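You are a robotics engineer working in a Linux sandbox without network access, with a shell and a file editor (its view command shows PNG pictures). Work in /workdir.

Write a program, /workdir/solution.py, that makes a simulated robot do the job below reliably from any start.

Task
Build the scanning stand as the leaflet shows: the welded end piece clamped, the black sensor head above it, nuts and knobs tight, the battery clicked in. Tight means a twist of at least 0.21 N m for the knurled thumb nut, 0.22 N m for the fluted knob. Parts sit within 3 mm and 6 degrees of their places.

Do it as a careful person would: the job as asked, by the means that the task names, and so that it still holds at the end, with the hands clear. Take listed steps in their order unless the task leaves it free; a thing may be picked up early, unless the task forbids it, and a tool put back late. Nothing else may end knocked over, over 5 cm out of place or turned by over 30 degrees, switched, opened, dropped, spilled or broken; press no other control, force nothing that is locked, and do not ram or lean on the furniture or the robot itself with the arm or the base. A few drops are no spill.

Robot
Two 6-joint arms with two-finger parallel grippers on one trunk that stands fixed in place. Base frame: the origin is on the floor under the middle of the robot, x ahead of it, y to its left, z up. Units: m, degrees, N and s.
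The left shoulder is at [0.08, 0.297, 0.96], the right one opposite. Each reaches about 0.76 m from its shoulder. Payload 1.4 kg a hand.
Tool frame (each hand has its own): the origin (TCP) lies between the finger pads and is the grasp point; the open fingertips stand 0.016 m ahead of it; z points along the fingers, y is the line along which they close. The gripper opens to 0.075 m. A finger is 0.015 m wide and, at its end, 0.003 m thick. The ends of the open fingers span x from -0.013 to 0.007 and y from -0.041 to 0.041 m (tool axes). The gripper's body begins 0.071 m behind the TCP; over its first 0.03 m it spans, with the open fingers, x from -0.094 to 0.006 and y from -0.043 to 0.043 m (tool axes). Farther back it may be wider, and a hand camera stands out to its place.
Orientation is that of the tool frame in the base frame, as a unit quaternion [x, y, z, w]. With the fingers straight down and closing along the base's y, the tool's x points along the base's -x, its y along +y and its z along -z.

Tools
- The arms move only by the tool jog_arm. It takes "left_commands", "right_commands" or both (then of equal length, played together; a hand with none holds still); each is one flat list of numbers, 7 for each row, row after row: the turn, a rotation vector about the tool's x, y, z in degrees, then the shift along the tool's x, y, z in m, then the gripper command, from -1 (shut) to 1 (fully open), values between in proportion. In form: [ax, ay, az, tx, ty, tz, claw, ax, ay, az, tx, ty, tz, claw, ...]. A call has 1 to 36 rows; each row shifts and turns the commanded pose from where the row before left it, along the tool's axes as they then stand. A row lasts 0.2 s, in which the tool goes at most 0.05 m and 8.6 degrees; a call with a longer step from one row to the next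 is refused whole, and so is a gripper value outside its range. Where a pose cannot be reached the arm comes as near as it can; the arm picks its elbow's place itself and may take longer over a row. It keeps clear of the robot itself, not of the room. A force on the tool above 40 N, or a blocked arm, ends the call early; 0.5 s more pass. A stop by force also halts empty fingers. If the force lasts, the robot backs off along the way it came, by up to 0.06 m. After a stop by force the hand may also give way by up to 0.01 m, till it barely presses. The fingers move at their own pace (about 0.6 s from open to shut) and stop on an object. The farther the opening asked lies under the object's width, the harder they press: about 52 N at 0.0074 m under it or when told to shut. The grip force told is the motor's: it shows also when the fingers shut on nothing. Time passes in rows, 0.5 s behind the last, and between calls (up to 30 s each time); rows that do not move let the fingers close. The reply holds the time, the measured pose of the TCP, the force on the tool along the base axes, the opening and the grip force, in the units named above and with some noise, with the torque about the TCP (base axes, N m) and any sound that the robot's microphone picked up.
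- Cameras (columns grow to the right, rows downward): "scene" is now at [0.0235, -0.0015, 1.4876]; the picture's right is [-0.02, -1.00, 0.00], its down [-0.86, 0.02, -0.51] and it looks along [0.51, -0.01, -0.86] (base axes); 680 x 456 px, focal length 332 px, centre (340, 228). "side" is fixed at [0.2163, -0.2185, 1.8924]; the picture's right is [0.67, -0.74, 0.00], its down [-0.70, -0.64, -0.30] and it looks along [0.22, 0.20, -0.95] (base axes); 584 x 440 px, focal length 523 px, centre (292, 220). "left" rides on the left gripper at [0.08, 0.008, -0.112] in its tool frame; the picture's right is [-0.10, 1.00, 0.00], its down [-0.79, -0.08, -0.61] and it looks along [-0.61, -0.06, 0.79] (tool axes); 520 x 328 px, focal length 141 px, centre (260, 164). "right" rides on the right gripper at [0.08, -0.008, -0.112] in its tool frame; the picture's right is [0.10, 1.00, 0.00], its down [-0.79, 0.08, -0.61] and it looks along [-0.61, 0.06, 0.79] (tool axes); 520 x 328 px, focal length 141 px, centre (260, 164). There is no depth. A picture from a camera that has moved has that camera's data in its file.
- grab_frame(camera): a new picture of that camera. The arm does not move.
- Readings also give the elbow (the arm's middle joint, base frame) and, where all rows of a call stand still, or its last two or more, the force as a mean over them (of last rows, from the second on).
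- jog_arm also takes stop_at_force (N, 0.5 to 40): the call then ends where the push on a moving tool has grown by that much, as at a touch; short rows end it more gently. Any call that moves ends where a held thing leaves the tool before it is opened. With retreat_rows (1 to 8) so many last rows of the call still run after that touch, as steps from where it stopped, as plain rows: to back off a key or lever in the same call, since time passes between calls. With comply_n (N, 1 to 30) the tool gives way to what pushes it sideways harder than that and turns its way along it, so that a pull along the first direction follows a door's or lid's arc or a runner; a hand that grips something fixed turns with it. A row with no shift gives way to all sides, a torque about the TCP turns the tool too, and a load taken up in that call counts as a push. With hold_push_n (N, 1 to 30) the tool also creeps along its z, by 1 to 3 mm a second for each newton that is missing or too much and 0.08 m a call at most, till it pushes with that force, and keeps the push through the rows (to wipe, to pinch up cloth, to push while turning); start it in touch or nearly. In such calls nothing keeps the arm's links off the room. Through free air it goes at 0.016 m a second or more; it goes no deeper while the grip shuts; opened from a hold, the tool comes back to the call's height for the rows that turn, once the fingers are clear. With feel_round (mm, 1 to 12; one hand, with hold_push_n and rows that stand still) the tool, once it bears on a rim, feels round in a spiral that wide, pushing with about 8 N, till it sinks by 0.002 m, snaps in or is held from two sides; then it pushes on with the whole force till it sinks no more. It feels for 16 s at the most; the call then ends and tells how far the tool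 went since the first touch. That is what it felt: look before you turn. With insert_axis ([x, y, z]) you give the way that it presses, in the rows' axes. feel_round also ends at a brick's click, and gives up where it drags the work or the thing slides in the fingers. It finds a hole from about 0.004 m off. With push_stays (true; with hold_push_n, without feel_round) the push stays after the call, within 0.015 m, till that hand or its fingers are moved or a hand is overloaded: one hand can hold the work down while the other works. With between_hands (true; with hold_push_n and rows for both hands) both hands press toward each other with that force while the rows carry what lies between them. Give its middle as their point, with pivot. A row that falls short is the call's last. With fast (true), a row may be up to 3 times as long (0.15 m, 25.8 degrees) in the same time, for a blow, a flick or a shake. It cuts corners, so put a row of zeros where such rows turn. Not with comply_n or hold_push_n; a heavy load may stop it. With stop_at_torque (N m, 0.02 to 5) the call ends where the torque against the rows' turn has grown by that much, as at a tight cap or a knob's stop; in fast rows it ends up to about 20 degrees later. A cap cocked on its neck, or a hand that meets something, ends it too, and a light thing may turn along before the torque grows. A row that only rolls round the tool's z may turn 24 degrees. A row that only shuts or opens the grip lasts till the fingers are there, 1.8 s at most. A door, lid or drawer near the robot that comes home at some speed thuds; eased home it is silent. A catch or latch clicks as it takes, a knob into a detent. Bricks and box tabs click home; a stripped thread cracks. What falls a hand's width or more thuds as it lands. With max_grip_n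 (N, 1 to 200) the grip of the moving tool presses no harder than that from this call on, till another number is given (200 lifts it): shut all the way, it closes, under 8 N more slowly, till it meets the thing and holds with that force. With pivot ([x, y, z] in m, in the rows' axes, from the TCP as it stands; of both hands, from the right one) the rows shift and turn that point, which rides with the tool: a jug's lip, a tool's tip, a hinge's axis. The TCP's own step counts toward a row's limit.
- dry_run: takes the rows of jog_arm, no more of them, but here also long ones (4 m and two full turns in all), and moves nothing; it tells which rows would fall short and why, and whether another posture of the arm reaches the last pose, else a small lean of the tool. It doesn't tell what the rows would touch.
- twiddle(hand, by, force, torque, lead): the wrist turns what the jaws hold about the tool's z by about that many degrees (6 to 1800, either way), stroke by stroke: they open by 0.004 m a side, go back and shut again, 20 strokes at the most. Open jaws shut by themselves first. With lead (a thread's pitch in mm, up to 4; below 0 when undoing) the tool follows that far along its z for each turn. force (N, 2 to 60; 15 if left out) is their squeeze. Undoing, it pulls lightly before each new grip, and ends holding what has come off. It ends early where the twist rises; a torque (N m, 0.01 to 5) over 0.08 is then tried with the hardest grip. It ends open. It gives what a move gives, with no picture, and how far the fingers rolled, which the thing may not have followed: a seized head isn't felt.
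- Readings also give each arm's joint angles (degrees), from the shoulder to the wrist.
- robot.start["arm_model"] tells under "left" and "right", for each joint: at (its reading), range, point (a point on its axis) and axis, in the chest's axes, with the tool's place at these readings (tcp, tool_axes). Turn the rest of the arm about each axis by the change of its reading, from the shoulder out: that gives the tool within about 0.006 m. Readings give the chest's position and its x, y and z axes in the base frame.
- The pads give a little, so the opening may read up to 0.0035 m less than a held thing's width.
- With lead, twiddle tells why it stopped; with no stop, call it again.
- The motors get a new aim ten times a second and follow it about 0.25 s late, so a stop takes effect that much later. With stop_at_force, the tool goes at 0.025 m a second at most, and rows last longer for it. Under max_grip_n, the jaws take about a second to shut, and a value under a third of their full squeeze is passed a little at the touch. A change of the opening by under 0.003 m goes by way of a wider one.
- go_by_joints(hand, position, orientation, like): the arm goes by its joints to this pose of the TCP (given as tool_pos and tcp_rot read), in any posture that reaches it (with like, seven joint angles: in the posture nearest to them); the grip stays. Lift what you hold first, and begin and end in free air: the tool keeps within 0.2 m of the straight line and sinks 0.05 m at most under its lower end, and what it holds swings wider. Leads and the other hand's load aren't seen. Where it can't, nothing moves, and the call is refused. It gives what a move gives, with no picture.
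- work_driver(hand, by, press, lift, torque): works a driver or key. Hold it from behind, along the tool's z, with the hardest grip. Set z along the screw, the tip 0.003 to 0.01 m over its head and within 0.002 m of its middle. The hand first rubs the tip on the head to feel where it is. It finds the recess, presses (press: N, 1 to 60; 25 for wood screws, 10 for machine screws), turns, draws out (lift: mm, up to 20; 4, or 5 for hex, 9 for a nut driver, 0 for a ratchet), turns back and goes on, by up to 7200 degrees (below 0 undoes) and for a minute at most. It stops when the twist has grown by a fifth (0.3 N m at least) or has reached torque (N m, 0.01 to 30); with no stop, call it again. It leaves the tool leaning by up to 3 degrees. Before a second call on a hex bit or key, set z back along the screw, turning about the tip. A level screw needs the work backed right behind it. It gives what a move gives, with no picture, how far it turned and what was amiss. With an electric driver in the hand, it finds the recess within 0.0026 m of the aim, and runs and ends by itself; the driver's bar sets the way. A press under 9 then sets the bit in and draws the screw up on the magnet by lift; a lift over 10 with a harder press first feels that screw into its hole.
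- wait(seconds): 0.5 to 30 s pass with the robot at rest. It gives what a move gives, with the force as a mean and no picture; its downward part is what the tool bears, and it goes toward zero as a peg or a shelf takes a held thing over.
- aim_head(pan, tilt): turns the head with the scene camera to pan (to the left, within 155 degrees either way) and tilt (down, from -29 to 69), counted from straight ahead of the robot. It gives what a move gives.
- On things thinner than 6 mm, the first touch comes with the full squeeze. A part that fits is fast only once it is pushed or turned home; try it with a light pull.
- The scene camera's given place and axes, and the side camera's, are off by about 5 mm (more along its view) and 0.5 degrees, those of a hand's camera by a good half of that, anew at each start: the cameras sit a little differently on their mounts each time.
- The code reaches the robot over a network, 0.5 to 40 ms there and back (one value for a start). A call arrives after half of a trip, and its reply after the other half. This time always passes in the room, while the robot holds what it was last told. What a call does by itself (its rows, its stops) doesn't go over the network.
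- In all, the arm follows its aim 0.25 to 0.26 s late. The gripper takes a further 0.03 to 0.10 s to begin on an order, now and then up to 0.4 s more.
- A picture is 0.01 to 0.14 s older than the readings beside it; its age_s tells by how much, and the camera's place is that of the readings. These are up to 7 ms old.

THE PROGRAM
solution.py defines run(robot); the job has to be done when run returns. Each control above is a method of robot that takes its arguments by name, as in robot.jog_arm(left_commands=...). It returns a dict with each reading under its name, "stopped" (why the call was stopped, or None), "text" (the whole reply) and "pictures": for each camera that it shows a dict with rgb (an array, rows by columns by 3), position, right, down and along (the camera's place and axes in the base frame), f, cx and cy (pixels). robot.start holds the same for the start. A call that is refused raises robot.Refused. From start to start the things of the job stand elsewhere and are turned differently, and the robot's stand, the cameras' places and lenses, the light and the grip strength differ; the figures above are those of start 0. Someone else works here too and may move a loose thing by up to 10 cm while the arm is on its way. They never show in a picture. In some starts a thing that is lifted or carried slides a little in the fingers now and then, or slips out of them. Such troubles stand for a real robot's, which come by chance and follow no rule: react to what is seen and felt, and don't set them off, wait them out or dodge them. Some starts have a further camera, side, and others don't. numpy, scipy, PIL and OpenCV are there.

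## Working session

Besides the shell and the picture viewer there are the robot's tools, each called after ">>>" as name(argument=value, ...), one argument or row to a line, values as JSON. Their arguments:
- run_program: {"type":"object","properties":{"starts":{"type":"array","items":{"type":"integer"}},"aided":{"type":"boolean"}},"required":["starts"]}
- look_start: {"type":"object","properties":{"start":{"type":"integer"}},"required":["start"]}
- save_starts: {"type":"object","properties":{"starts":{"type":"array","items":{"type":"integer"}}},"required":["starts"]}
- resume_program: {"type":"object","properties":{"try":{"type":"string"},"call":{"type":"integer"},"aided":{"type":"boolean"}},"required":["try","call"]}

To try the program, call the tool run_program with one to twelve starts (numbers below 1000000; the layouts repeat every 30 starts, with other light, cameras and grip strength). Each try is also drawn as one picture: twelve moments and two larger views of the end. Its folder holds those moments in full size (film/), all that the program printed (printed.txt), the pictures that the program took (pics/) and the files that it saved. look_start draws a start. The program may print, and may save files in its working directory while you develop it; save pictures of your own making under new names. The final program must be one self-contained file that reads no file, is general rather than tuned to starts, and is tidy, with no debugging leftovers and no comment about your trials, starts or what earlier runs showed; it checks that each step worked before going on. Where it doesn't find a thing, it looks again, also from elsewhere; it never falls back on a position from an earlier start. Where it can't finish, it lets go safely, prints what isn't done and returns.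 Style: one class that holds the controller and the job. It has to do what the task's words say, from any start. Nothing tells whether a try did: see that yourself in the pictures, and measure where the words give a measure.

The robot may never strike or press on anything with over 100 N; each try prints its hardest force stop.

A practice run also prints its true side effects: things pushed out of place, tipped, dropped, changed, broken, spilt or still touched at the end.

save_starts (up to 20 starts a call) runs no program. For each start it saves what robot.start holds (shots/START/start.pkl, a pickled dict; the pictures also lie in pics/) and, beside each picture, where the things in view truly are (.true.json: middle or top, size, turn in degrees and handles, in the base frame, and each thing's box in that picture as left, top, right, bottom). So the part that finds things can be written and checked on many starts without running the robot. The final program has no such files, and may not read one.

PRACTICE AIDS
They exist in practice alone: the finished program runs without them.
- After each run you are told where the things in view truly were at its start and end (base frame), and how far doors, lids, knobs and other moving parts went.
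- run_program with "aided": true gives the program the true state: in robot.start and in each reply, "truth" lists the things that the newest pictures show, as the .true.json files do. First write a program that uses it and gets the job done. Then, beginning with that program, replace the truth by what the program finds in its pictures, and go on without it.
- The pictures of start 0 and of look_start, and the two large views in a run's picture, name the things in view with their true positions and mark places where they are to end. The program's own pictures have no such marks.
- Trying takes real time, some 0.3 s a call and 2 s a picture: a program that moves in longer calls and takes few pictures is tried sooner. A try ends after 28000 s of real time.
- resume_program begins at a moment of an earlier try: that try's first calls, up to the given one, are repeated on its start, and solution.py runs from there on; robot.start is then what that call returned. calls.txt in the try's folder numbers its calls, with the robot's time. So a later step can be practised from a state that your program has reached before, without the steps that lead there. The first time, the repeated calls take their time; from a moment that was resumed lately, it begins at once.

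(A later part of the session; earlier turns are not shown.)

>>> run_program(
  starts=[80,81,82,85,87,89,90,94,96,97,101,105],
  aided=true,
)

```text
start 80: the program ran to its end; ended at 3301 s after 1862 calls; force stops 0; side effects: none; picture: runs/041_start80/film.png
truly, at the start (base frame, m): rest button middle [0.368, 0.04, 0.75], turned -90.0 degrees; rest button middle [0.623, 0.104, 0.754], turned -168.0 degrees; rest button middle [0.672, 0.268, 0.754], turned -94.0 degrees; locating pin middle [0.477, 0.336, 0.761], turned 138.0 degrees; locating pin middle [0.272, -0.106, 0.761], turned -2.0 degrees; reference target middle [0.567, 0.136, 0.768], turned 97.0 degrees; reference target middle [0.568, 0.335, 0.768], turned 156.0 degrees; welded end piece middle [0.371, -0.369, 0.761], turned -9.0 degrees; strap clamp middle [0.506, 0.189, 0.746], turned 75.0 degrees; strap clamp middle [0.517, 0.275, 0.754], turned -90.0 degrees; square post middle [0.595, 0.25, 0.83], turned -90.0 degrees; square post middle [0.595, 0.186, 0.83], turned -90.0 degrees; sensor bridge middle [0.325, -0.1, 0.762], turned -90.0 degrees; black sensor head middle [0.433, -0.564, 0.78], turned 75.0 degrees; knurled thumb nut middle [0.459, 0.161, 0.748], turned 176.0 degrees; knurled thumb nut middle [0.634, -0.014, 0.748], turned 146.0 degrees
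truly, at the end (base frame, m): rest button middle [0.509, -0.15, 0.762], turned -116.0 degrees; rest button middle [0.509, -0.05, 0.762], turned 137.0 degrees; rest button middle [0.455, -0.1, 0.762], turned -40.0 degrees; locating pin middle [0.455, -0.05, 0.768], turned -172.0 degrees; locating pin middle [0.455, -0.15, 0.768], turned 79.0 degrees; reference target middle [0.544, -0.2, 0.776], turned 142.0 degrees; reference target middle [0.42, 0.0, 0.776], turned 32.0 degrees; welded end piece middle [0.482, -0.1, 0.797], turned -90.0 degrees; strap clamp middle [0.482, -0.181, 0.775], turned -89.0 degrees; strap clamp middle [0.482, -0.019, 0.775], turned 90.0 degrees; square post middle [0.482, 0.048, 0.848], turned -92.0 degrees; square post middle [0.482, -0.248, 0.848], turned -91.0 degrees; sensor bridge middle [0.482, -0.1, 0.922], turned 90.0 degrees; black sensor head middle [0.481, -0.101, 0.94], turned -91.0 degrees; knurled thumb nut middle [0.482, -0.016, 0.797], turned 105.0 degrees; knurled thumb nut middle [0.482, -0.184, 0.797], turned 100.0 degrees
Mishap: the rest button has been moved.

start 81: the program ran to its end; ended at 2452 s after 1426 calls; force stops 5, the hardest at 40 N; side effects: none; picture: runs/041_start81/film.png
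truly, at the start (base frame, m): rest button middle [0.533, 0.158, 0.754], turned -102.0 degrees; rest button middle [0.7, 0.144, 0.754], turned -54.0 degrees; rest button middle [0.441, 0.152, 0.749], turned -117.0 degrees; locating pin middle [0.575, 0.225, 0.761], turned -138.0 degrees; locating pin middle [0.416, -0.15, 0.761], turned 82.0 degrees; reference target middle [0.663, 0.075, 0.768], turned -143.0 degrees; reference target middle [0.456, 0.409, 0.768], turned -64.0 degrees; welded end piece middle [0.378, -0.479, 0.761], turned -79.0 degrees; strap clamp middle [0.39, 0.395, 0.746], turned 57.0 degrees; strap clamp middle [0.619, 0.156, 0.746], turned -104.0 degrees; square post middle [0.645, 0.3, 0.83], turned -90.0 degrees; square post middle [0.645, 0.236, 0.83], turned -90.0 degrees; sensor bridge middle [0.346, -0.117, 0.762], turned -85.0 degrees; black sensor head middle [0.496, -0.294, 0.78], turned 138.0 degrees; knurled thumb nut middle [0.331, 0.225, 0.748], turned -61.0 degrees; knurled thumb nut middle [0.665, -0.002, 0.748], turned -17.0 degrees
truly, at the end (base frame, m): rest button middle [0.559, -0.1, 0.762], turned -33.0 degrees; rest button middle [0.505, -0.05, 0.762], turned -24.0 degrees; rest button middle [0.559, 0.0, 0.762], turned -85.0 degrees; locating pin middle [0.505, 0.0, 0.768], turned -124.0 degrees; reference target middle [0.594, -0.15, 0.776], turned -122.0 degrees; reference target middle [0.47, 0.05, 0.776], turned -92.0 degrees; welded end piece middle [0.533, -0.05, 0.797], turned -90.0 degrees; strap clamp middle [0.532, 0.031, 0.775], turned 90.0 degrees; strap clamp middle [0.531, -0.131, 0.775], turned -90.0 degrees; square post middle [0.532, 0.098, 0.849], turned -91.0 degrees; square post middle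 [0.532, -0.198, 0.849], turned -91.0 degrees; sensor bridge middle [0.533, -0.051, 0.922], turned 90.0 degrees; black sensor head middle [0.533, -0.051, 0.94], turned -91.0 degrees; knurled thumb nut middle [0.532, 0.034, 0.797], turned -74.0 degrees; knurled thumb nut middle [0.532, -0.134, 0.797], turned -45.0 degrees; fluted knob middle [0.533, -0.198, 0.933], turned 174.0 degrees
Mishap: the fluted knob has been moved.

start 82: the program ran to its end; ended at 2513 s after 1411 calls; force stops 0; side effects: none; picture: runs/041_start82/film.png
truly, at the start (base frame, m): rest button middle [0.335, 0.363, 0.754], turned 42.0 degrees; rest button middle [0.568, 0.221, 0.754], turned -21.0 degrees; rest button middle [0.434, 0.437, 0.754], turned -69.0 degrees; locating pin middle [0.666, 0.415, 0.761], turned -145.0 degrees; locating pin middle [0.486, 0.255, 0.761], turned -97.0 degrees; reference target middle [0.356, 0.2, 0.768], turned 94.0 degrees; reference target middle [0.471, 0.491, 0.768], turned 119.0 degrees; welded end piece middle [0.379, -0.266, 0.761], turned -90.0 degrees; strap clamp middle [0.513, 0.375, 0.754], turned -90.0 degrees; strap clamp middle [0.584, 0.376, 0.754], turned -75.0 degrees; square post middle [0.645, 0.35, 0.83], turned -90.0 degrees; square post middle [0.645, 0.286, 0.83], turned -90.0 degrees; sensor bridge middle [0.376, 0.0, 0.762], turned -90.0 degrees; black sensor head middle [0.508, -0.275, 0.78], turned -80.0 degrees; knurled thumb nut middle [0.345, 0.445, 0.748], turned -14.0 degrees; knurled thumb nut middle [0.654, 0.008, 0.748], turned 3.0 degrees
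truly, at the end (base frame, m): rest button middle [0.559, 0.05, 0.762], turned 83.0 degrees; rest button middle [0.559, -0.05, 0.762], turned -106.0 degrees; rest button middle [0.505, 0.0, 0.762], turned -173.0 degrees; locating pin middle [0.505, 0.05, 0.768], turned -175.0 degrees; locating pin middle [0.505, -0.05, 0.768], turned -54.0 degrees; reference target middle [0.594, -0.1, 0.776], turned 64.0 degrees; reference target middle [0.47, 0.1, 0.776], turned 78.0 degrees; welded end piece middle [0.532, 0.0, 0.797], turned -90.0 degrees; strap clamp middle [0.532, -0.08, 0.775], turned -90.0 degrees; strap clamp middle [0.532, 0.082, 0.775], turned 90.0 degrees; square post middle [0.532, 0.148, 0.848], turned -92.0 degrees; square post middle [0.532, -0.148, 0.848], turned -92.0 degrees; sensor bridge middle [0.532, 0.0, 0.922], turned -90.0 degrees; black sensor head middle [0.532, 0.0, 0.94], turned 90.0 degrees; knurled thumb nut middle [0.532, 0.084, 0.797], turned -111.0 degrees; knurled thumb nut middle [0.532, -0.084, 0.797], turned -3.0 degrees

start 85: the program ran to its end; ended at 1288 s after 669 calls; force stops 0; side effects: none; picture: runs/041_start85/film.png
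truly, at the start (base frame, m): rest button middle [0.477, 0.34, 0.754], turned -97.0 degrees; rest button middle [0.678, 0.139, 0.754], turned 153.0 degrees; rest button middle [0.386, 0.365, 0.754], turned 29.0 degrees; locating pin middle [0.306, 0.322, 0.761], turned -25.0 degrees; locating pin middle [0.518, 0.163, 0.761], turned 23.0 degrees; reference target middle [0.468, 0.168, 0.768], turned 2.0 degrees; reference target middle [0.422, 0.287, 0.768], turned -90.0 degrees; welded end piece middle [0.372, -0.507, 0.761], turned 111.0 degrees; strap clamp middle [0.304, 0.234, 0.746], turned 85.0 degrees; strap clamp middle [0.517, 0.275, 0.754], turned -90.0 degrees; square post middle [0.595, 0.25, 0.83], turned -90.0 degrees; square post middle [0.595, 0.186, 0.83], turned -90.0 degrees; sensor bridge middle [0.326, -0.1, 0.762], turned -90.0 degrees; black sensor head middle [0.449, -0.348, 0.78], turned -140.0 degrees; knurled thumb nut middle [0.258, -0.121, 0.748], turned -123.0 degrees; knurled thumb nut middle [0.552, 0.341, 0.748], turned 66.0 degrees
truly, at the end (base frame, m): rest button middle [0.509, -0.05, 0.762], turned 126.0 degrees; rest button middle [0.509, -0.15, 0.762], turned 111.0 degrees; rest button middle [0.455, -0.1, 0.762], turned 71.0 degrees; locating pin middle [0.455, -0.05, 0.768], turned -26.0 degrees; locating pin middle [0.455, -0.15, 0.768], turned -2.0 degrees; reference target middle [0.468, 0.168, 0.768], turned 2.0 degrees; reference target middle [0.422, 0.287, 0.768], turned -90.0 degrees; welded end piece middle [0.482, -0.1, 0.797], turned -90.0 degrees; strap clamp middle [0.304, 0.234, 0.746], turned 85.0 degrees; strap clamp middle [0.517, 0.275, 0.754], turned -90.0 degrees; square post middle [0.595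, 0.25, 0.83], turned -90.0 degrees; square post middle [0.595, 0.186, 0.83], turned -90.0 degrees; sensor bridge middle [0.326, -0.1, 0.762], turned -90.0 degrees; black sensor head middle [0.449, -0.348, 0.78], turned -140.0 degrees; knurled thumb nut middle [0.258, -0.121, 0.748], turned -123.0 degrees; knurled thumb nut middle [0.552, 0.341, 0.748], turned 66.0 degrees
Mishap: the rest button does not go into its seat.
Mishap: the rest button has been moved.
Mishap: no hand can get at the strap clamp.
Mishap: no hand can get at the strap clamp.
Mishap: no hand can get at the strap clamp.
Mishap: no hand can get at the strap clamp.
Mishap: no hand can get at the strap clamp.
Mishap: no hand can get at the strap clamp.
Mishap: no hand can get at the strap clamp.
Mishap: no hand can get at the strap clamp.
Mishap: no hand can get at the strap clamp.
Mishap: no hand can get at the strap clamp.
Mishap: no hand can get at the strap clamp.
Mishap: no hand can get at the strap clamp.
Mishap: no hand can get at the strap clamp.
Mishap: no hand can get at the strap clamp.
Not done: strap clamp 1 is not fitted.
Not done: strap clamp 2 is not fitted.
Not done: knurled thumb nut 1 is not fitted.
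Not done: knurled thumb nut 2 is not fitted.
Not done: reference target 1 is not fitted.
Not done: reference target 2 is not fitted.
Not done: square post 1 is not fitted.
Not done: square post 2 is not fitted.
Not done: sensor bridge 1 is not fitted.
Not done: fluted knob 1 is not fitted.
Not done: fluted knob 2 is not fitted.
Not done: black sensor head 1 is not fitted.
Not done: battery 1 is not fitted.

start 87: the program ran to its end; ended at 2560 s after 1431 calls; force stops 0; side effects: none; picture: runs/041_start87/film.png
truly, at the start (base frame, m): rest button middle [0.278, 0.286, 0.754], turned 157.0 degrees; rest button middle [0.417, 0.125, 0.754], turned 110.0 degrees; rest button middle [0.473, 0.154, 0.754], turned 45.0 degrees; locating pin middle [0.533, 0.169, 0.761], turned 30.0 degrees; locating pin middle [0.517, 0.401, 0.761], turned -160.0 degrees; reference target middle [0.692, 0.243, 0.768], turned 52.0 degrees; reference target middle [0.625, 0.012, 0.768], turned 120.0 degrees; welded end piece middle [0.362, -0.37, 0.761], turned 108.0 degrees; strap clamp middle [0.334, 0.395, 0.746], turned -68.0 degrees; strap clamp middle [0.591, 0.109, 0.746], turned -94.0 degrees; square post middle [0.595, 0.25, 0.83], turned -90.0 degrees; square post middle [0.595, 0.186, 0.83], turned -90.0 degrees; sensor bridge middle [0.326, -0.1, 0.762], turned -90.0 degrees; black sensor head middle [0.509, -0.361, 0.78], turned 34.0 degrees; knurled thumb nut middle [0.45, 0.384, 0.748], turned 70.0 degrees; knurled thumb nut middle [0.759, 0.152, 0.748], turned 4.0 degrees
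truly, at the end (base frame, m): rest button middle [0.455, -0.1, 0.762], turned -164.0 degrees; rest button middle [0.509, -0.05, 0.762], turned 105.0 degrees; locating pin middle [0.455, -0.15, 0.768], turned -45.0 degrees; locating pin middle [0.455, -0.05, 0.768], turned -124.0 degrees; reference target middle [0.42, 0.0, 0.776], turned 84.0 degrees; reference target middle [0.544, -0.2, 0.776], turned 44.0 degrees; welded end piece middle [0.482, -0.1, 0.797], turned -90.0 degrees; strap clamp middle [0.482, -0.019, 0.775], turned 90.0 degrees; strap clamp middle [0.481, -0.181, 0.775], turned -90.0 degrees; square post middle [0.482, 0.048, 0.848], turned -1.0 degrees; square post middle [0.482, -0.248, 0.848], turned 179.0 degrees; sensor bridge middle [0.481, -0.1, 0.922], turned 90.0 degrees; black sensor head middle [0.481, -0.1, 0.94], turned 91.0 degrees; knurled thumb nut middle [0.482, -0.016, 0.797], turned -125.0 degrees; knurled thumb nut middle [0.482, -0.184, 0.797], turned 137.0 degrees; fluted knob middle [0.482, -0.248, 0.933], turned 64.0 degrees
Mishap: the knurled thumb nut has been moved.

start 89: the program ran to its end; ended at 2303 s after 1373 calls; force stops 1, the hardest at 40 N; side effects: none; picture: runs/041_start89/film.png
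truly, at the start (base frame, m): rest button middle [0.457, 0.481, 0.754], turned -101.0 degrees; rest button middle [0.308, 0.402, 0.754], turned -104.0 degrees; rest button middle [0.568, 0.224, 0.754], turned -37.0 degrees; locating pin middle [0.368, 0.428, 0.761], turned 86.0 degrees; locating pin middle [0.264, 0.273, 0.761], turned -48.0 degrees; reference target middle [0.333, 0.484, 0.768], turned -135.0 degrees; reference target middle [0.719, 0.419, 0.768], turned 74.0 degrees; welded end piece middle [0.337, -0.289, 0.761], turned 90.0 degrees; strap clamp middle [0.463, 0.375, 0.754], turned -90.0 degrees; strap clamp middle [0.517, 0.375, 0.754], turned -90.0 degrees; square post middle [0.595, 0.35, 0.83], turned -90.0 degrees; square post middle [0.595, 0.286, 0.83], turned -90.0 degrees; sensor bridge middle [0.326, 0.0, 0.762], turned -90.0 degrees; black sensor head middle [0.703, -0.308, 0.78], turned -147.0 degrees; knurled thumb nut middle [0.469, 0.232, 0.748], turned -158.0 degrees; knurled thumb nut middle [0.638, 0.081, 0.748], turned 9.0 degrees
truly, at the end (base frame, m): rest button middle [0.455, 0.0, 0.762], turned -113.0 degrees; rest button middle [0.509, 0.05, 0.762], turned -104.0 degrees; rest button middle [0.509, -0.05, 0.762], turned -106.0 degrees; locating pin middle [0.455, 0.05, 0.768], turned 46.0 degrees; locating pin middle [0.455, -0.05, 0.768], turned -169.0 degrees; reference target middle [0.42, 0.1, 0.776], turned 2.0 degrees; reference target middle [0.544, -0.1, 0.776], turned 55.0 degrees; welded end piece middle [0.482, 0.0, 0.797], turned -90.0 degrees; strap clamp middle [0.482, -0.08, 0.775], turned -90.0 degrees; strap clamp middle [0.481, 0.081, 0.775], turned 90.0 degrees; square post middle [0.482,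 0.148, 0.848], turned -92.0 degrees; square post middle [0.482, -0.148, 0.848], turned 178.0 degrees; sensor bridge middle [0.482, -0.001, 0.922], turned -90.0 degrees; black sensor head middle [0.482, -0.001, 0.94], turned -90.0 degrees; knurled thumb nut middle [0.482, 0.084, 0.797], turned 145.0 degrees; knurled thumb nut middle [0.482, -0.084, 0.797], turned -35.0 degrees
Mishap: the fluted knob is not where it was.
Mishap: the right arm was stopped in row 17 (right hand): the force on the tool passed its limit at 40 N (the readings are from after the stop); the commanded pose is now the measured one.

start 90: the program ran to its end; ended at 2771 s after 1630 calls; force stops 0; side effects: none; picture: runs/041_start90/film.png
truly, at the start (base frame, m): rest button middle [0.553, 0.239, 0.754], turned 57.0 degrees; rest button middle [0.263, -0.014, 0.754], turned -134.0 degrees; rest button middle [0.499, 0.181, 0.754], turned -120.0 degrees; locating pin middle [0.342, 0.189, 0.761], turned -50.0 degrees; locating pin middle [0.634, 0.236, 0.761], turned -163.0 degrees; reference target middle [0.515, 0.303, 0.768], turned 177.0 degrees; reference target middle [0.308, 0.289, 0.768], turned -28.0 degrees; welded end piece middle [0.46, -0.42, 0.761], turned 52.0 degrees; strap clamp middle [0.463, 0.375, 0.754], turned -90.0 degrees; strap clamp middle [0.778, 0.313, 0.746], turned 55.0 degrees; square post middle [0.595, 0.35, 0.83], turned -90.0 degrees; square post middle [0.595, 0.286, 0.83], turned -90.0 degrees; sensor bridge middle [0.326, 0.0, 0.762], turned -90.0 degrees; black sensor head middle [0.333, -0.239, 0.78], turned 9.0 degrees; knurled thumb nut middle [0.321, 0.444, 0.748], turned 137.0 degrees; knurled thumb nut middle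 [0.701, 0.436, 0.748], turned -40.0 degrees
truly, at the end (base frame, m): rest button middle [0.509, 0.05, 0.762], turned 13.0 degrees; rest button middle [0.455, 0.0, 0.762], turned -85.0 degrees; rest button middle [0.509, -0.05, 0.762], turned -61.0 degrees; locating pin middle [0.455, -0.05, 0.768], turned 16.0 degrees; locating pin middle [0.455, 0.05, 0.768], turned -173.0 degrees; reference target middle [0.544, -0.1, 0.776], turned -168.0 degrees; reference target middle [0.42, 0.1, 0.776], turned -74.0 degrees; welded end piece middle [0.482, 0.0, 0.797], turned -90.0 degrees; strap clamp middle [0.481, -0.081, 0.775], turned -90.0 degrees; strap clamp middle [0.482, 0.081, 0.775], turned 90.0 degrees; square post middle [0.482, -0.148, 0.849], turned -91.0 degrees; square post middle [0.482, 0.148, 0.849], turned -91.0 degrees; sensor bridge middle [0.483, 0.0, 0.922], turned -90.0 degrees; black sensor head middle [0.483, 0.0, 0.94], turned -91.0 degrees; knurled thumb nut middle [0.482, 0.084, 0.797], turned 179.0 degrees; knurled thumb nut middle [0.482, -0.084, 0.797], turned -130.0 degrees
Mishap: the welded end piece slipped out of the fingers.
Mishap: the left arm finds no free way.

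start 94: the program ran to its end; ended at 2491 s after 1397 calls; force stops 0; side effects: none; picture: runs/041_start94/film.png
truly, at the start (base frame, m): rest button middle [0.373, 0.277, 0.754], turned -63.0 degrees; rest button middle [0.269, 0.492, 0.754], turned 139.0 degrees; rest button middle [0.272, 0.115, 0.754], turned 56.0 degrees; locating pin middle [0.28, 0.232, 0.761], turned -67.0 degrees; locating pin middle [0.512, 0.561, 0.761], turned 64.0 degrees; reference target middle [0.332, 0.215, 0.768], turned -69.0 degrees; reference target middle [0.517, 0.515, 0.768], turned 101.0 degrees; welded end piece middle [0.382, -0.203, 0.761], turned 2.0 degrees; strap clamp middle [0.463, 0.475, 0.754], turned -90.0 degrees; strap clamp middle [0.673, 0.46, 0.746], turned -100.0 degrees; square post middle [0.595, 0.45, 0.83], turned -90.0 degrees; square post middle [0.595, 0.386, 0.83], turned -90.0 degrees; sensor bridge middle [0.61, 0.087, 0.748], turned 87.0 degrees; black sensor head middle [0.526, -0.181, 0.78], turned 85.0 degrees; knurled thumb nut middle [0.456, 0.338, 0.748], turned 76.0 degrees; knurled thumb nut middle [0.495, 0.406, 0.748], turned 104.0 degrees
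truly, at the end (base frame, m): rest button middle [0.509, 0.15, 0.762], turned 2.0 degrees; rest button middle [0.455, 0.1, 0.762], turned -11.0 degrees; rest button middle [0.509, 0.05, 0.762], turned -161.0 degrees; locating pin middle [0.455, 0.05, 0.768], turned 77.0 degrees; locating pin middle [0.455, 0.15, 0.768], turned -100.0 degrees; reference target middle [0.544, 0.0, 0.776], turned -170.0 degrees; reference target middle [0.42, 0.2, 0.776], turned -26.0 degrees; welded end piece middle [0.482, 0.099, 0.797], turned -90.0 degrees; strap clamp middle [0.481, 0.019, 0.775], turned -89.0 degrees; strap clamp middle [0.482, 0.181, 0.775], turned 90.0 degrees; square post middle [0.482, -0.048, 0.848], turned -91.0 degrees; square post middle [0.482, 0.248, 0.848], turned -92.0 degrees; sensor bridge middle [0.483, 0.099, 0.922], turned 90.0 degrees; black sensor head middle [0.483, 0.099, 0.94], turned -91.0 degrees; knurled thumb nut middle [0.482, 0.184, 0.797], turned 9.0 degrees; knurled thumb nut middle [0.482, 0.016, 0.797], turned 55.0 degrees
Mishap: the knurled thumb nut has been moved.

start 96: the program ran to its end; ended at 2930 s after 1669 calls; force stops 0; side effects: none; picture: runs/041_start96/film.png
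truly, at the start (base frame, m): rest button middle [0.288, 0.389, 0.754], turned -98.0 degrees; rest button middle [0.479, 0.135, 0.754], turned 153.0 degrees; rest button middle [0.776, 0.193, 0.754], turned -60.0 degrees; locating pin middle [0.277, 0.196, 0.761], turned 97.0 degrees; locating pin middle [0.607, 0.358, 0.761], turned 14.0 degrees; reference target middle [0.278, 0.24, 0.768], turned -66.0 degrees; reference target middle [0.654, 0.094, 0.768], turned 91.0 degrees; welded end piece middle [0.469, -0.487, 0.761], turned 144.0 degrees; strap clamp middle [0.333, 0.333, 0.746], turned -177.0 degrees; strap clamp middle [0.656, 0.03, 0.746], turned -84.0 degrees; square post middle [0.595, 0.25, 0.83], turned -90.0 degrees; square post middle [0.595, 0.186, 0.83], turned -90.0 degrees; sensor bridge middle [0.326, -0.1, 0.762], turned -90.0 degrees; black sensor head middle [0.463, -0.313, 0.78], turned -84.0 degrees; knurled thumb nut middle [0.279, 0.135, 0.748], turned 140.0 degrees; knurled thumb nut middle [0.651, 0.157, 0.748], turned 167.0 degrees
truly, at the end (base frame, m): rest button middle [0.455, -0.1, 0.762], turned -99.0 degrees; rest button middle [0.509, -0.15, 0.762], turned -145.0 degrees; rest button middle [0.509, -0.05, 0.762], turned -51.0 degrees; locating pin middle [0.455, -0.15, 0.768], turned -71.0 degrees; locating pin middle [0.455, -0.05, 0.768], turned 16.0 degrees; reference target middle [0.42, 0.0, 0.776], turned -126.0 degrees; reference target middle [0.544, -0.2, 0.776], turned 153.0 degrees; welded end piece middle [0.482, -0.1, 0.797], turned -90.0 degrees; strap clamp middle [0.483, -0.019, 0.775], turned 93.0 degrees; strap clamp middle [0.482, -0.18, 0.775], turned -90.0 degrees; square post middle [0.482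, 0.048, 0.848], turned -91.0 degrees; square post middle [0.482, -0.248, 0.848], turned 179.0 degrees; sensor bridge middle [0.482, -0.101, 0.922], turned 90.0 degrees; black sensor head middle [0.482, -0.1, 0.94], turned -90.0 degrees; knurled thumb nut middle [0.482, -0.184, 0.797], turned -45.0 degrees; knurled thumb nut middle [0.482, -0.016, 0.797], turned 110.0 degrees
Mishap: the rest button is not where it was.
Mishap: the right arm fell short of its way.
Mishap: the knurled thumb nut is not between the fingers.
Mishap: the fingers miss the knurled thumb nut on its stud.

start 97: the program ran to its end; ended at 2779 s after 1527 calls; force stops 0; side effects: none; picture: runs/041_start97/film.png
truly, at the start (base frame, m): rest button middle [0.343, 0.551, 0.754], turned -56.0 degrees; rest button middle [0.548, 0.523, 0.754], turned 108.0 degrees; rest button middle [0.525, 0.48, 0.754], turned -114.0 degrees; locating pin middle [0.261, 0.442, 0.761], turned -34.0 degrees; locating pin middle [0.486, 0.377, 0.761], turned -150.0 degrees; reference target middle [0.298, 0.321, 0.768], turned -25.0 degrees; reference target middle [0.615, 0.207, 0.768], turned -111.0 degrees; welded end piece middle [0.349, -0.255, 0.761], turned -121.0 degrees; strap clamp middle [0.732, 0.459, 0.746], turned -153.0 degrees; strap clamp middle [0.656, 0.314, 0.746], turned -99.0 degrees; square post middle [0.595, 0.4, 0.83], turned -90.0 degrees; square post middle [0.595, 0.336, 0.83], turned -90.0 degrees; sensor bridge middle [0.326, 0.05, 0.762], turned -90.0 degrees; black sensor head middle [0.67, -0.229, 0.78], turned -111.0 degrees; knurled thumb nut middle [0.405, 0.487, 0.748], turned 66.0 degrees; knurled thumb nut middle [0.635, 0.152, 0.748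], turned 136.0 degrees
truly, at the end (base frame, m): rest button middle [0.455, 0.05, 0.762], turned -103.0 degrees; rest button middle [0.509, 0.1, 0.762], turned 74.0 degrees; rest button middle [0.509, 0.0, 0.762], turned -132.0 degrees; locating pin middle [0.455, 0.1, 0.768], turned -3.0 degrees; locating pin middle [0.455, 0.0, 0.768], turned -137.0 degrees; reference target middle [0.42, 0.15, 0.776], turned -9.0 degrees; reference target middle [0.544, -0.05, 0.776], turned -84.0 degrees; welded end piece middle [0.482, 0.05, 0.797], turned -90.0 degrees; strap clamp middle [0.482, 0.131, 0.775], turned 91.0 degrees; strap clamp middle [0.481, -0.031, 0.775], turned -90.0 degrees; square post middle [0.482, -0.098, 0.848], turned -91.0 degrees; square post middle [0.482, 0.198, 0.848], turned -91.0 degrees; sensor bridge middle [0.482, 0.049, 0.922], turned 90.0 degrees; black sensor head middle [0.482, 0.049, 0.94], turned -89.0 degrees; knurled thumb nut middle [0.482, 0.134, 0.797], turned -131.0 degrees; knurled thumb nut middle [0.482, -0.034, 0.797], turned -178.0 degrees
Mishap: the knurled thumb nut slipped out of the fingers.
Mishap: the left arm finds no free way.

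start 101: the program ran to its end; ended at 3012 s after 1709 calls; force stops 0; side effects: none; picture: runs/041_start101/film.png
truly, at the start (base frame, m): rest button middle [0.279, 0.184, 0.754], turned -52.0 degrees; rest button middle [0.532, 0.222, 0.754], turned 129.0 degrees; rest button middle [0.573, 0.134, 0.754], turned -43.0 degrees; locating pin middle [0.721, 0.125, 0.761], turned 139.0 degrees; locating pin middle [0.303, 0.377, 0.761], turned 177.0 degrees; reference target middle [0.718, 0.241, 0.768], turned 66.0 degrees; reference target middle [0.656, 0.327, 0.768], turned 79.0 degrees; welded end piece middle [0.359, -0.344, 0.761], turned 154.0 degrees; strap clamp middle [0.46, 0.285, 0.746], turned 142.0 degrees; strap clamp middle [0.521, 0.285, 0.746], turned -119.0 degrees; square post middle [0.595, 0.3, 0.83], turned -90.0 degrees; square post middle [0.595, 0.236, 0.83], turned -90.0 degrees; sensor bridge middle [0.326, -0.05, 0.762], turned -90.0 degrees; black sensor head middle [0.642, -0.499, 0.78], turned 115.0 degrees; knurled thumb nut middle [0.481, 0.432, 0.748], turned 105.0 degrees; knurled thumb nut middle [0.643, 0.115, 0.748], turned -117.0 degrees
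truly, at the end (base frame, m): rest button middle [0.455, -0.05, 0.762], turned -97.0 degrees; rest button middle [0.509, 0.0, 0.762], turned 54.0 degrees; rest button middle [0.509, -0.1, 0.762], turned -65.0 degrees; locating pin middle [0.455, -0.1, 0.768], turned 37.0 degrees; locating pin middle [0.455, 0.0, 0.768], turned 31.0 degrees; reference target middle [0.544, -0.15, 0.776], turned 38.0 degrees; reference target middle [0.42, 0.05, 0.776], turned 125.0 degrees; welded end piece middle [0.482, -0.05, 0.797], turned -90.0 degrees; strap clamp middle [0.481, -0.131, 0.775], turned -90.0 degrees; strap clamp middle [0.482, 0.03, 0.775], turned 90.0 degrees; square post middle [0.482, 0.098, 0.848], turned -91.0 degrees; square post middle [0.482, -0.198, 0.848], turned 179.0 degrees; sensor bridge middle [0.482, -0.05, 0.922], turned -90.0 degrees; black sensor head middle [0.482, -0.05, 0.94], turned -89.0 degrees; knurled thumb nut middle [0.482, 0.034, 0.797], turned 97.0 degrees; knurled thumb nut middle [0.482, -0.134, 0.797], turned -174.0 degrees
Mishap: the rest button has been moved.
Mishap: the left arm does not reach so far.
Mishap: the left arm finds no free way.

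start 105: the program ran to its end; ended at 871 s after 546 calls; force stops 0; side effects: none; picture: runs/041_start105/film.png
truly, at the start (base frame, m): rest button middle [0.326, 0.326, 0.754], turned 126.0 degrees; rest button middle [0.558, 0.325, 0.754], turned 104.0 degrees; rest button middle [0.385, 0.254, 0.754], turned -154.0 degrees; locating pin middle [0.594, 0.321, 0.761], turned 87.0 degrees; locating pin middle [0.507, 0.308, 0.761], turned -53.0 degrees; reference target middle [0.364, 0.492, 0.768], turned 17.0 degrees; reference target middle [0.489, 0.259, 0.768], turned -21.0 degrees; welded end piece middle [0.394, -0.247, 0.761], turned -178.0 degrees; strap clamp middle [0.465, 0.378, 0.756], turned -29.0 degrees; strap clamp middle [0.555, 0.388, 0.753], turned -96.0 degrees; square post middle [0.645, 0.4, 0.83], turned -90.0 degrees; square post middle [0.645, 0.336, 0.83], turned -90.0 degrees; sensor bridge middle [0.376, 0.05, 0.762], turned -90.0 degrees; black sensor head middle [0.442, -0.397, 0.78], turned -24.0 degrees; knurled thumb nut middle [0.542, 0.537, 0.748], turned 25.0 degrees; knurled thumb nut middle [0.79, 0.339, 0.748], turned 29.0 degrees
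truly, at the end (base frame, m): rest button middle [0.505, 0.05, 0.762], turned -174.0 degrees; rest button middle [0.559, 0.1, 0.762], turned 34.0 degrees; rest button middle [0.559, 0.0, 0.762], turned -92.0 degrees; locating pin middle [0.505, 0.1, 0.768], turned -168.0 degrees; locating pin middle [0.505, 0.0, 0.768], turned 174.0 degrees; reference target middle [0.364, 0.492, 0.768], turned 17.0 degrees; reference target middle [0.489, 0.259, 0.768], turned -21.0 degrees; welded end piece middle [0.532, 0.05, 0.797], turned -89.0 degrees; strap clamp middle [0.532, -0.032, 0.776], turned -90.0 degrees; strap clamp middle [0.532, 0.131, 0.776], turned 90.0 degrees; square post middle [0.645, 0.4, 0.83], turned -90.0 degrees; square post middle [0.645, 0.336, 0.83], turned -90.0 degrees; sensor bridge middle [0.376, 0.05, 0.762], turned -90.0 degrees; black sensor head middle [0.442, -0.397, 0.78], turned -24.0 degrees; knurled thumb nut middle [0.542, 0.537, 0.748], turned 25.0 degrees; knurled thumb nut middle [0.79, 0.339, 0.748], turned 29.0 degrees
Mishap: no hand can get at the knurled thumb nut.
Mishap: no hand can get at the knurled thumb nut.
Mishap: no hand can get at the knurled thumb nut.
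Mishap: no hand can get at the knurled thumb nut.
Mishap: no hand can get at the knurled thumb nut.
Mishap: no hand can get at the knurled thumb nut.
Mishap: no hand can get at the knurled thumb nut.
Mishap: no hand can get at the knurled thumb nut.
Mishap: no hand can get at the knurled thumb nut.
Mishap: no hand can get at the knurled thumb nut.
Mishap: no hand can get at the knurled thumb nut.
Mishap: no hand can get at the knurled thumb nut.
Mishap: no hand can get at the knurled thumb nut.
Mishap: no hand can get at the knurled thumb nut.
Not done: knurled thumb nut 1 is not fitted.
Not done: knurled thumb nut 2 is not fitted.
Not done: reference target 1 is not fitted.
Not done: reference target 2 is not fitted.
Not done: square post 1 is not fitted.
Not done: square post 2 is not fitted.
Not done: sensor bridge 1 is not fitted.
Not done: fluted knob 1 is not fitted.
Not done: fluted knob 2 is not fitted.
Not done: black sensor head 1 is not fitted.
Not done: battery 1 is not fitted.
```

```bash
cd /workdir/runs; echo 81; grep -n -B3 -A1 '!!.*stopped' 041_start81/out.txt | cut -c1-150 | head -40; echo 89; grep -n -B12 '!!.*stopped' 041_start89/out.txt | cut -c1-150; echo 85; grep -n -A3 "measured strap" 041_start85/out.txt | cut -c1-140 | head -14
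```

```text
81
1072-        b [ 1.1  2.3 -2.5] > [ 0.8  1.9  9.4  8.5 -2.7  0.2] -2.2
1073-        b [ 0.6  2.9 -2.5] > [ 0.3  9.9 17.4  9.6 -3.2  1.0] -3.7
1074-        hook -> False
1075:      !! n1184 stopped in row 19 (right hand): the force on the tool passed its limit at 40 N (the readings are from after the stop); the command
1076-      b [-0.0 -0.0 -2.5] > [-6.7  7.8  8.0  3.0 -2.0  0.3] -7.0
--
1093-        hook -> True
1094-      sink n1202 t2023 right [  2.9 149.7 189.0   0.0   0.0  45.0]
1095-        b [-0.0  0.0 -3.5] > [-0.5  3.1  6.4  2.1 -3.7 -0.1] -3.3
1096:        !! n1204 stopped in row 1 (right hand): the force on the tool passed its limit at 40 N (the readings are from after the stop); the comman
1097-        b [ 0.5 -0.5 -3.5] > [ -1.4  -1.2 -10.1   0.6  -2.1  -0.2] 2.0
1098:      !! n1206 stopped in row 6 (right hand): the force on the tool passed its limit at 40 N (the readings are from after the stop); the commande
1099-      b [-2.0 -2.2 -2.5] > [-0.3 -0.3 -7.9  1.1 -2.3 -0.3] 1.2
1100:      !! n1208 stopped in row 5 (right hand): the force on the tool passed its limit at 40 N (the readings are from after the stop); the commande
1101-      b [-0.0 -0.0 -2.5] > [-0.4 -0.1 -8.7  1.1 -2.3 -0.3] 3.3
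--
1103-    hold found 0.88/73 amt [-0.1 -0.1 -0.1  1.4  0.0] > [-0.6 -0.3 -8.6  0.1 -1.4 -0.3] 3.3
1104-    b [-0.0 -0.0 -8.0] > [ 3.4  6.5  8.5  2.2 -3.4 -0.0] 2.7
1105-  release n1211 t2036 right
1106:    !! n1212 stopped in row 1 (right hand): the force on the tool passed its limit at 40 N (the readings are from after the stop); the commanded 
1107-    b [0.0 0.0 0.0] > [ -0.0  -0.8 -11.8  -0.1  -0.9  -0.3] 0.5
--
1147-    height 2.1 t2265 [(0.933, 174.0)]
1148-    look#276 l [-0.3  0.0  0.3 -0.1  0.1  0.1]
1149-    height 1.7 t2277 [(0.933, 174.0)]
1150:    !! n1310 stopped in row 21 (left hand): the held thing left the tool; the commanded pose is now the measured one | stopped in row 21 (left ha
1151-    look#277 l [-0.5  0.2  0.4 -0.0  0.0 -0.0]
1152-    height 1.6 t2291 [(0.933, 174.0)]
1153:    !! n1316 stopped in row 16 (left hand): the held thing left the tool; the commanded pose is now the measured one | stopped in row 16 (left ha
1154-    look#278 l [ 0.1  0.1  0.6 -0.0  0.1  0.0]
89
467-    look#110 r [-0.6  0.6 -0.0  0.1 -0.1  0.1]
468-    height 5.4 t708 [(0.803, -88.0)]
469-    look#111 r [-0.5  0.6 -0.0  0.2 -0.0  0.1]
470-    height 4.7 t726 [(0.802, 41.0)]
471-    look#112 r [-0.6  0.3 -0.2  0.1  0.0  0.1]
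472-    height 3.7 t743 [(0.801, 166.0)]
473-    look#113 r [-0.4  0.1 -0.5  0.0  0.0  0.1]
474-    height 3.0 t760 [(0.801, -64.0)]
475-    look#114 r [-0.3  0.2  0.0  0.1 -0.0  0.1]
476-    height 2.0 t778 [(0.8, 62.0)]
477-    look#115 r [-0.3  0.1  0.1  0.0  0.0  0.1]
478-    height 1.2 t794 [(0.799, -165.0)]
479:    !! n497 stopped in row 24 (right hand): the held thing left the tool; the commanded pose is now the measured one | stopped in row 24 (right ha
480-    look#116 r [-0.4  0.1 -0.2  0.0  0.1 -0.1]
481-    height 0.6 t813 [(0.798, 26.0)]
482:    !! n504 stopped in row 24 (right hand): the held thing left the tool; the commanded pose is now the measured one | stopped in row 24 (right ha
--
1115-    look#250 r [-0.5  1.0 -0.1  0.2 -0.2  0.1]
1116-    look#251 r
1117-    guesses -> 1.569 [ 222.1 -307.0    1.7    0.8   -1.3   33.3]
1118-    measured black sensor head [ 220.3 -308.7    2.3   -1.6   -0.6 -146.7] 2.6 true-mine [ 0.0  0.2 -2.5] yaw -147.0
1119-    inspect -> black sensor head
1120-  plan n1259 t2140 black sensor head target[ -0.2  -0.8 160.0   0.0   0.0  90.3] seat 0
1121-    plan -> right grip[ -2.1   0.0  55.7   0.0 135.0   0.0] -> [ -0.2  -0.8 160.0   0.0  -0.0  90.3] seat 0 c0.0 q[ 27.4  38.5 -25.4 -37.6  39.1 
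1122-  pick n1259 t2140 black sensor head right grip[ -2.1   0.0  55.7   0.0 135.0   0.0] -> [ -0.2  -0.8 160.0   0.0  -0.0  90.3] seat 0 c0.0 q[ 27.4
1123-    look#252 r [-0.3  0.4  0.6 -0.2  0.1 -0.1]
1124-    track -> found 0.83/208 amt [ 1.5  0.3 -2.0 -0.1  0.1  0.2]
1125-    look#253 r [-1.5 -0.3 -0.0 -0.0  0.1  0.2]
1126-    track -> found 0.77/202 amt [-1.0 -0.2  0.5 -0.6  0.7 -0.0]
1127:    !! n1269 stopped in row 17 (right hand): the force on the tool passed its limit at 40 N (the readings are from after the stop); the commanded
85
527:    measured strap clamp [-177.6  339.7   -5.3   18.8   16.2  -94.0] 2.6 true-mine [ 0.2 -0.7 -1.2] yaw 85.0
528-    inspect -> strap clamp
529-  plan n534 t755 strap clamp target[  0.0 -81.0  22.0   0.0   0.0  90.0] seat 0
530-  fetch n534 t755 strap clamp
--
541:    measured strap clamp [-176.9  340.3   -5.6   20.0   15.9  -94.3] 2.8 true-mine [-0.2 -1.1 -0.9] yaw 85.0
542-    inspect -> strap clamp
543-  plan n544 t795 strap clamp target[  0.0 -81.0  22.0   0.0   0.0  90.0] seat 0
544-  fetch n544 t795 strap clamp
--
555:    measured strap clamp [-176.9  340.1   -5.7   19.5   16.3  -93.6] 2.7 true-mine [-0.4 -0.9 -0.8] yaw 85.0
556-    inspect -> strap clamp
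557-  plan n554 t835 strap clamp target[  0.0 -81.0  22.0   0.0   0.0  90.0] seat 0
558-  fetch n554 t835 strap clamp
```

```bash
cd /workdir/runs; grep "plan ->" 041_start81/out.txt | grep " 189.0 " | cut -c1-170;  grep -v "look#" 041_start105/out.txt | grep -m1 -A9 "measured knurled" | cut -c1-170; grep -v "look#" 041_start105/out.txt | tail -12 | cut -c1-170; ls 041_start105/state* 041_start85/state* | tr '\n' ' ' | sed 's/041_start[0-9]*.state//g'; cat ../dev/an68.py
```

```text
    plan -> right grip[ -4.1   0.0  18.8   0.0 153.0   0.0] -> [   1.6 -147.9  189.0    0.0    0.0   45.0] seat 0 c0.0 q[  9.5  31.7 -17.0 -36.2  15.4  32.3]
    plan -> right grip[ -4.1   0.0  18.8   0.0 153.0   0.0] -> [   1.6 -147.9  189.0    0.0    0.0   45.0] seat 0 c0.0 q[  9.5  31.7 -17.0 -36.2  15.4  32.3]
    plan -> right grip[ -5.7   0.0  17.2   0.0 135.0   0.0] -> [  1.7 148.1 189.0   0.0   0.0  45.0] seat 1 c0.0 q[ 39.9  47.0 -33.7 -57.3   3.8   3.0]
    measured knurled thumb nut [ 257.7  289.5    0.9    0.4   -0.4 -179.3] 2.9 true-mine [ 0.3 -0.5 -0.9] yaw 29.0
    inspect -> knurled thumb nut
  plan n411 t617 knurled thumb nut target[  0.0 -84.0  56.5   0.0   0.0   0.0] seat 0
  fetch n411 t617 knurled thumb nut
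    dragging -> R
    dragging -> R
    RAISED fetch RuntimeError('no hand can get at the knurled thumb nut') 
recover n411 t617 
CHECKPOINT 415 real 671 cpu 79
fit_part n415 t626 knurled thumb nut 0
fit_part n535 t846 knurled thumb nut 0
  inspect n535 t846 knurled thumb nut
    guesses -> 2.007 [257.7 290.3   1.2   0.5   0.7   0.9]
    measured knurled thumb nut [ 257.9  290.1    1.5    1.0   -0.6 -175.1] 3.0 true-mine [ 0.2 -1.2 -1.5] yaw 29.0
    inspect -> knurled thumb nut
  plan n541 t858 knurled thumb nut target[  0.0 -84.0  56.5   0.0   0.0   0.0] seat 0
  fetch n541 t858 knurled thumb nut
    dragging -> R
    dragging -> R
    RAISED fetch RuntimeError('no hand can get at the knurled thumb nut') 
recover n541 t858 
END 871.0
128.pkl 164.pkl 208.pkl 256.pkl 304.pkl 367.pkl 405.pkl 415.pkl 425.pkl 435.pkl 445.pkl 455.pkl 465.pkl 475.pkl 485.pkl 495.pkl 505.pkl 515.pkl 525.pkl 535.pkl 54.pkl 90.pkl 238.pkl 278.pkl 333.pkl 346.pkl 388.pkl 423.pkl 491.pkl 526.pkl 538.pkl 548.pkl 55.pkl 558.pkl 568.pkl 578.pkl 588.pkl 598.pkl 608.pkl 618.pkl 628.pkl 638.pkl 648.pkl 658.pkl import an28,sys
from an28 import *
def wrap(n):
    f=getattr(StandBuilder,n)
    def g(s,part,*a,**k):
        r=f(s,part,*a,**k)
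        print(n,part.name,(mid(part)*1e3).round(),'->',r and (getattr(r,'name',None) and (r.name,(mid(r)*1e3).round()) or (round(float(r.cost),1), r.grip and round(float(r.grip.cost),1), r.cost<99 and (r.end[:3,3]*1e3).round())),flush=True); return r
    setattr(StandBuilder,n,g)
wrap('way_nearer')
exec(open('an28.py').read().split("if __name__=='__main__':")[1].replace('\n  ','\n'))
```

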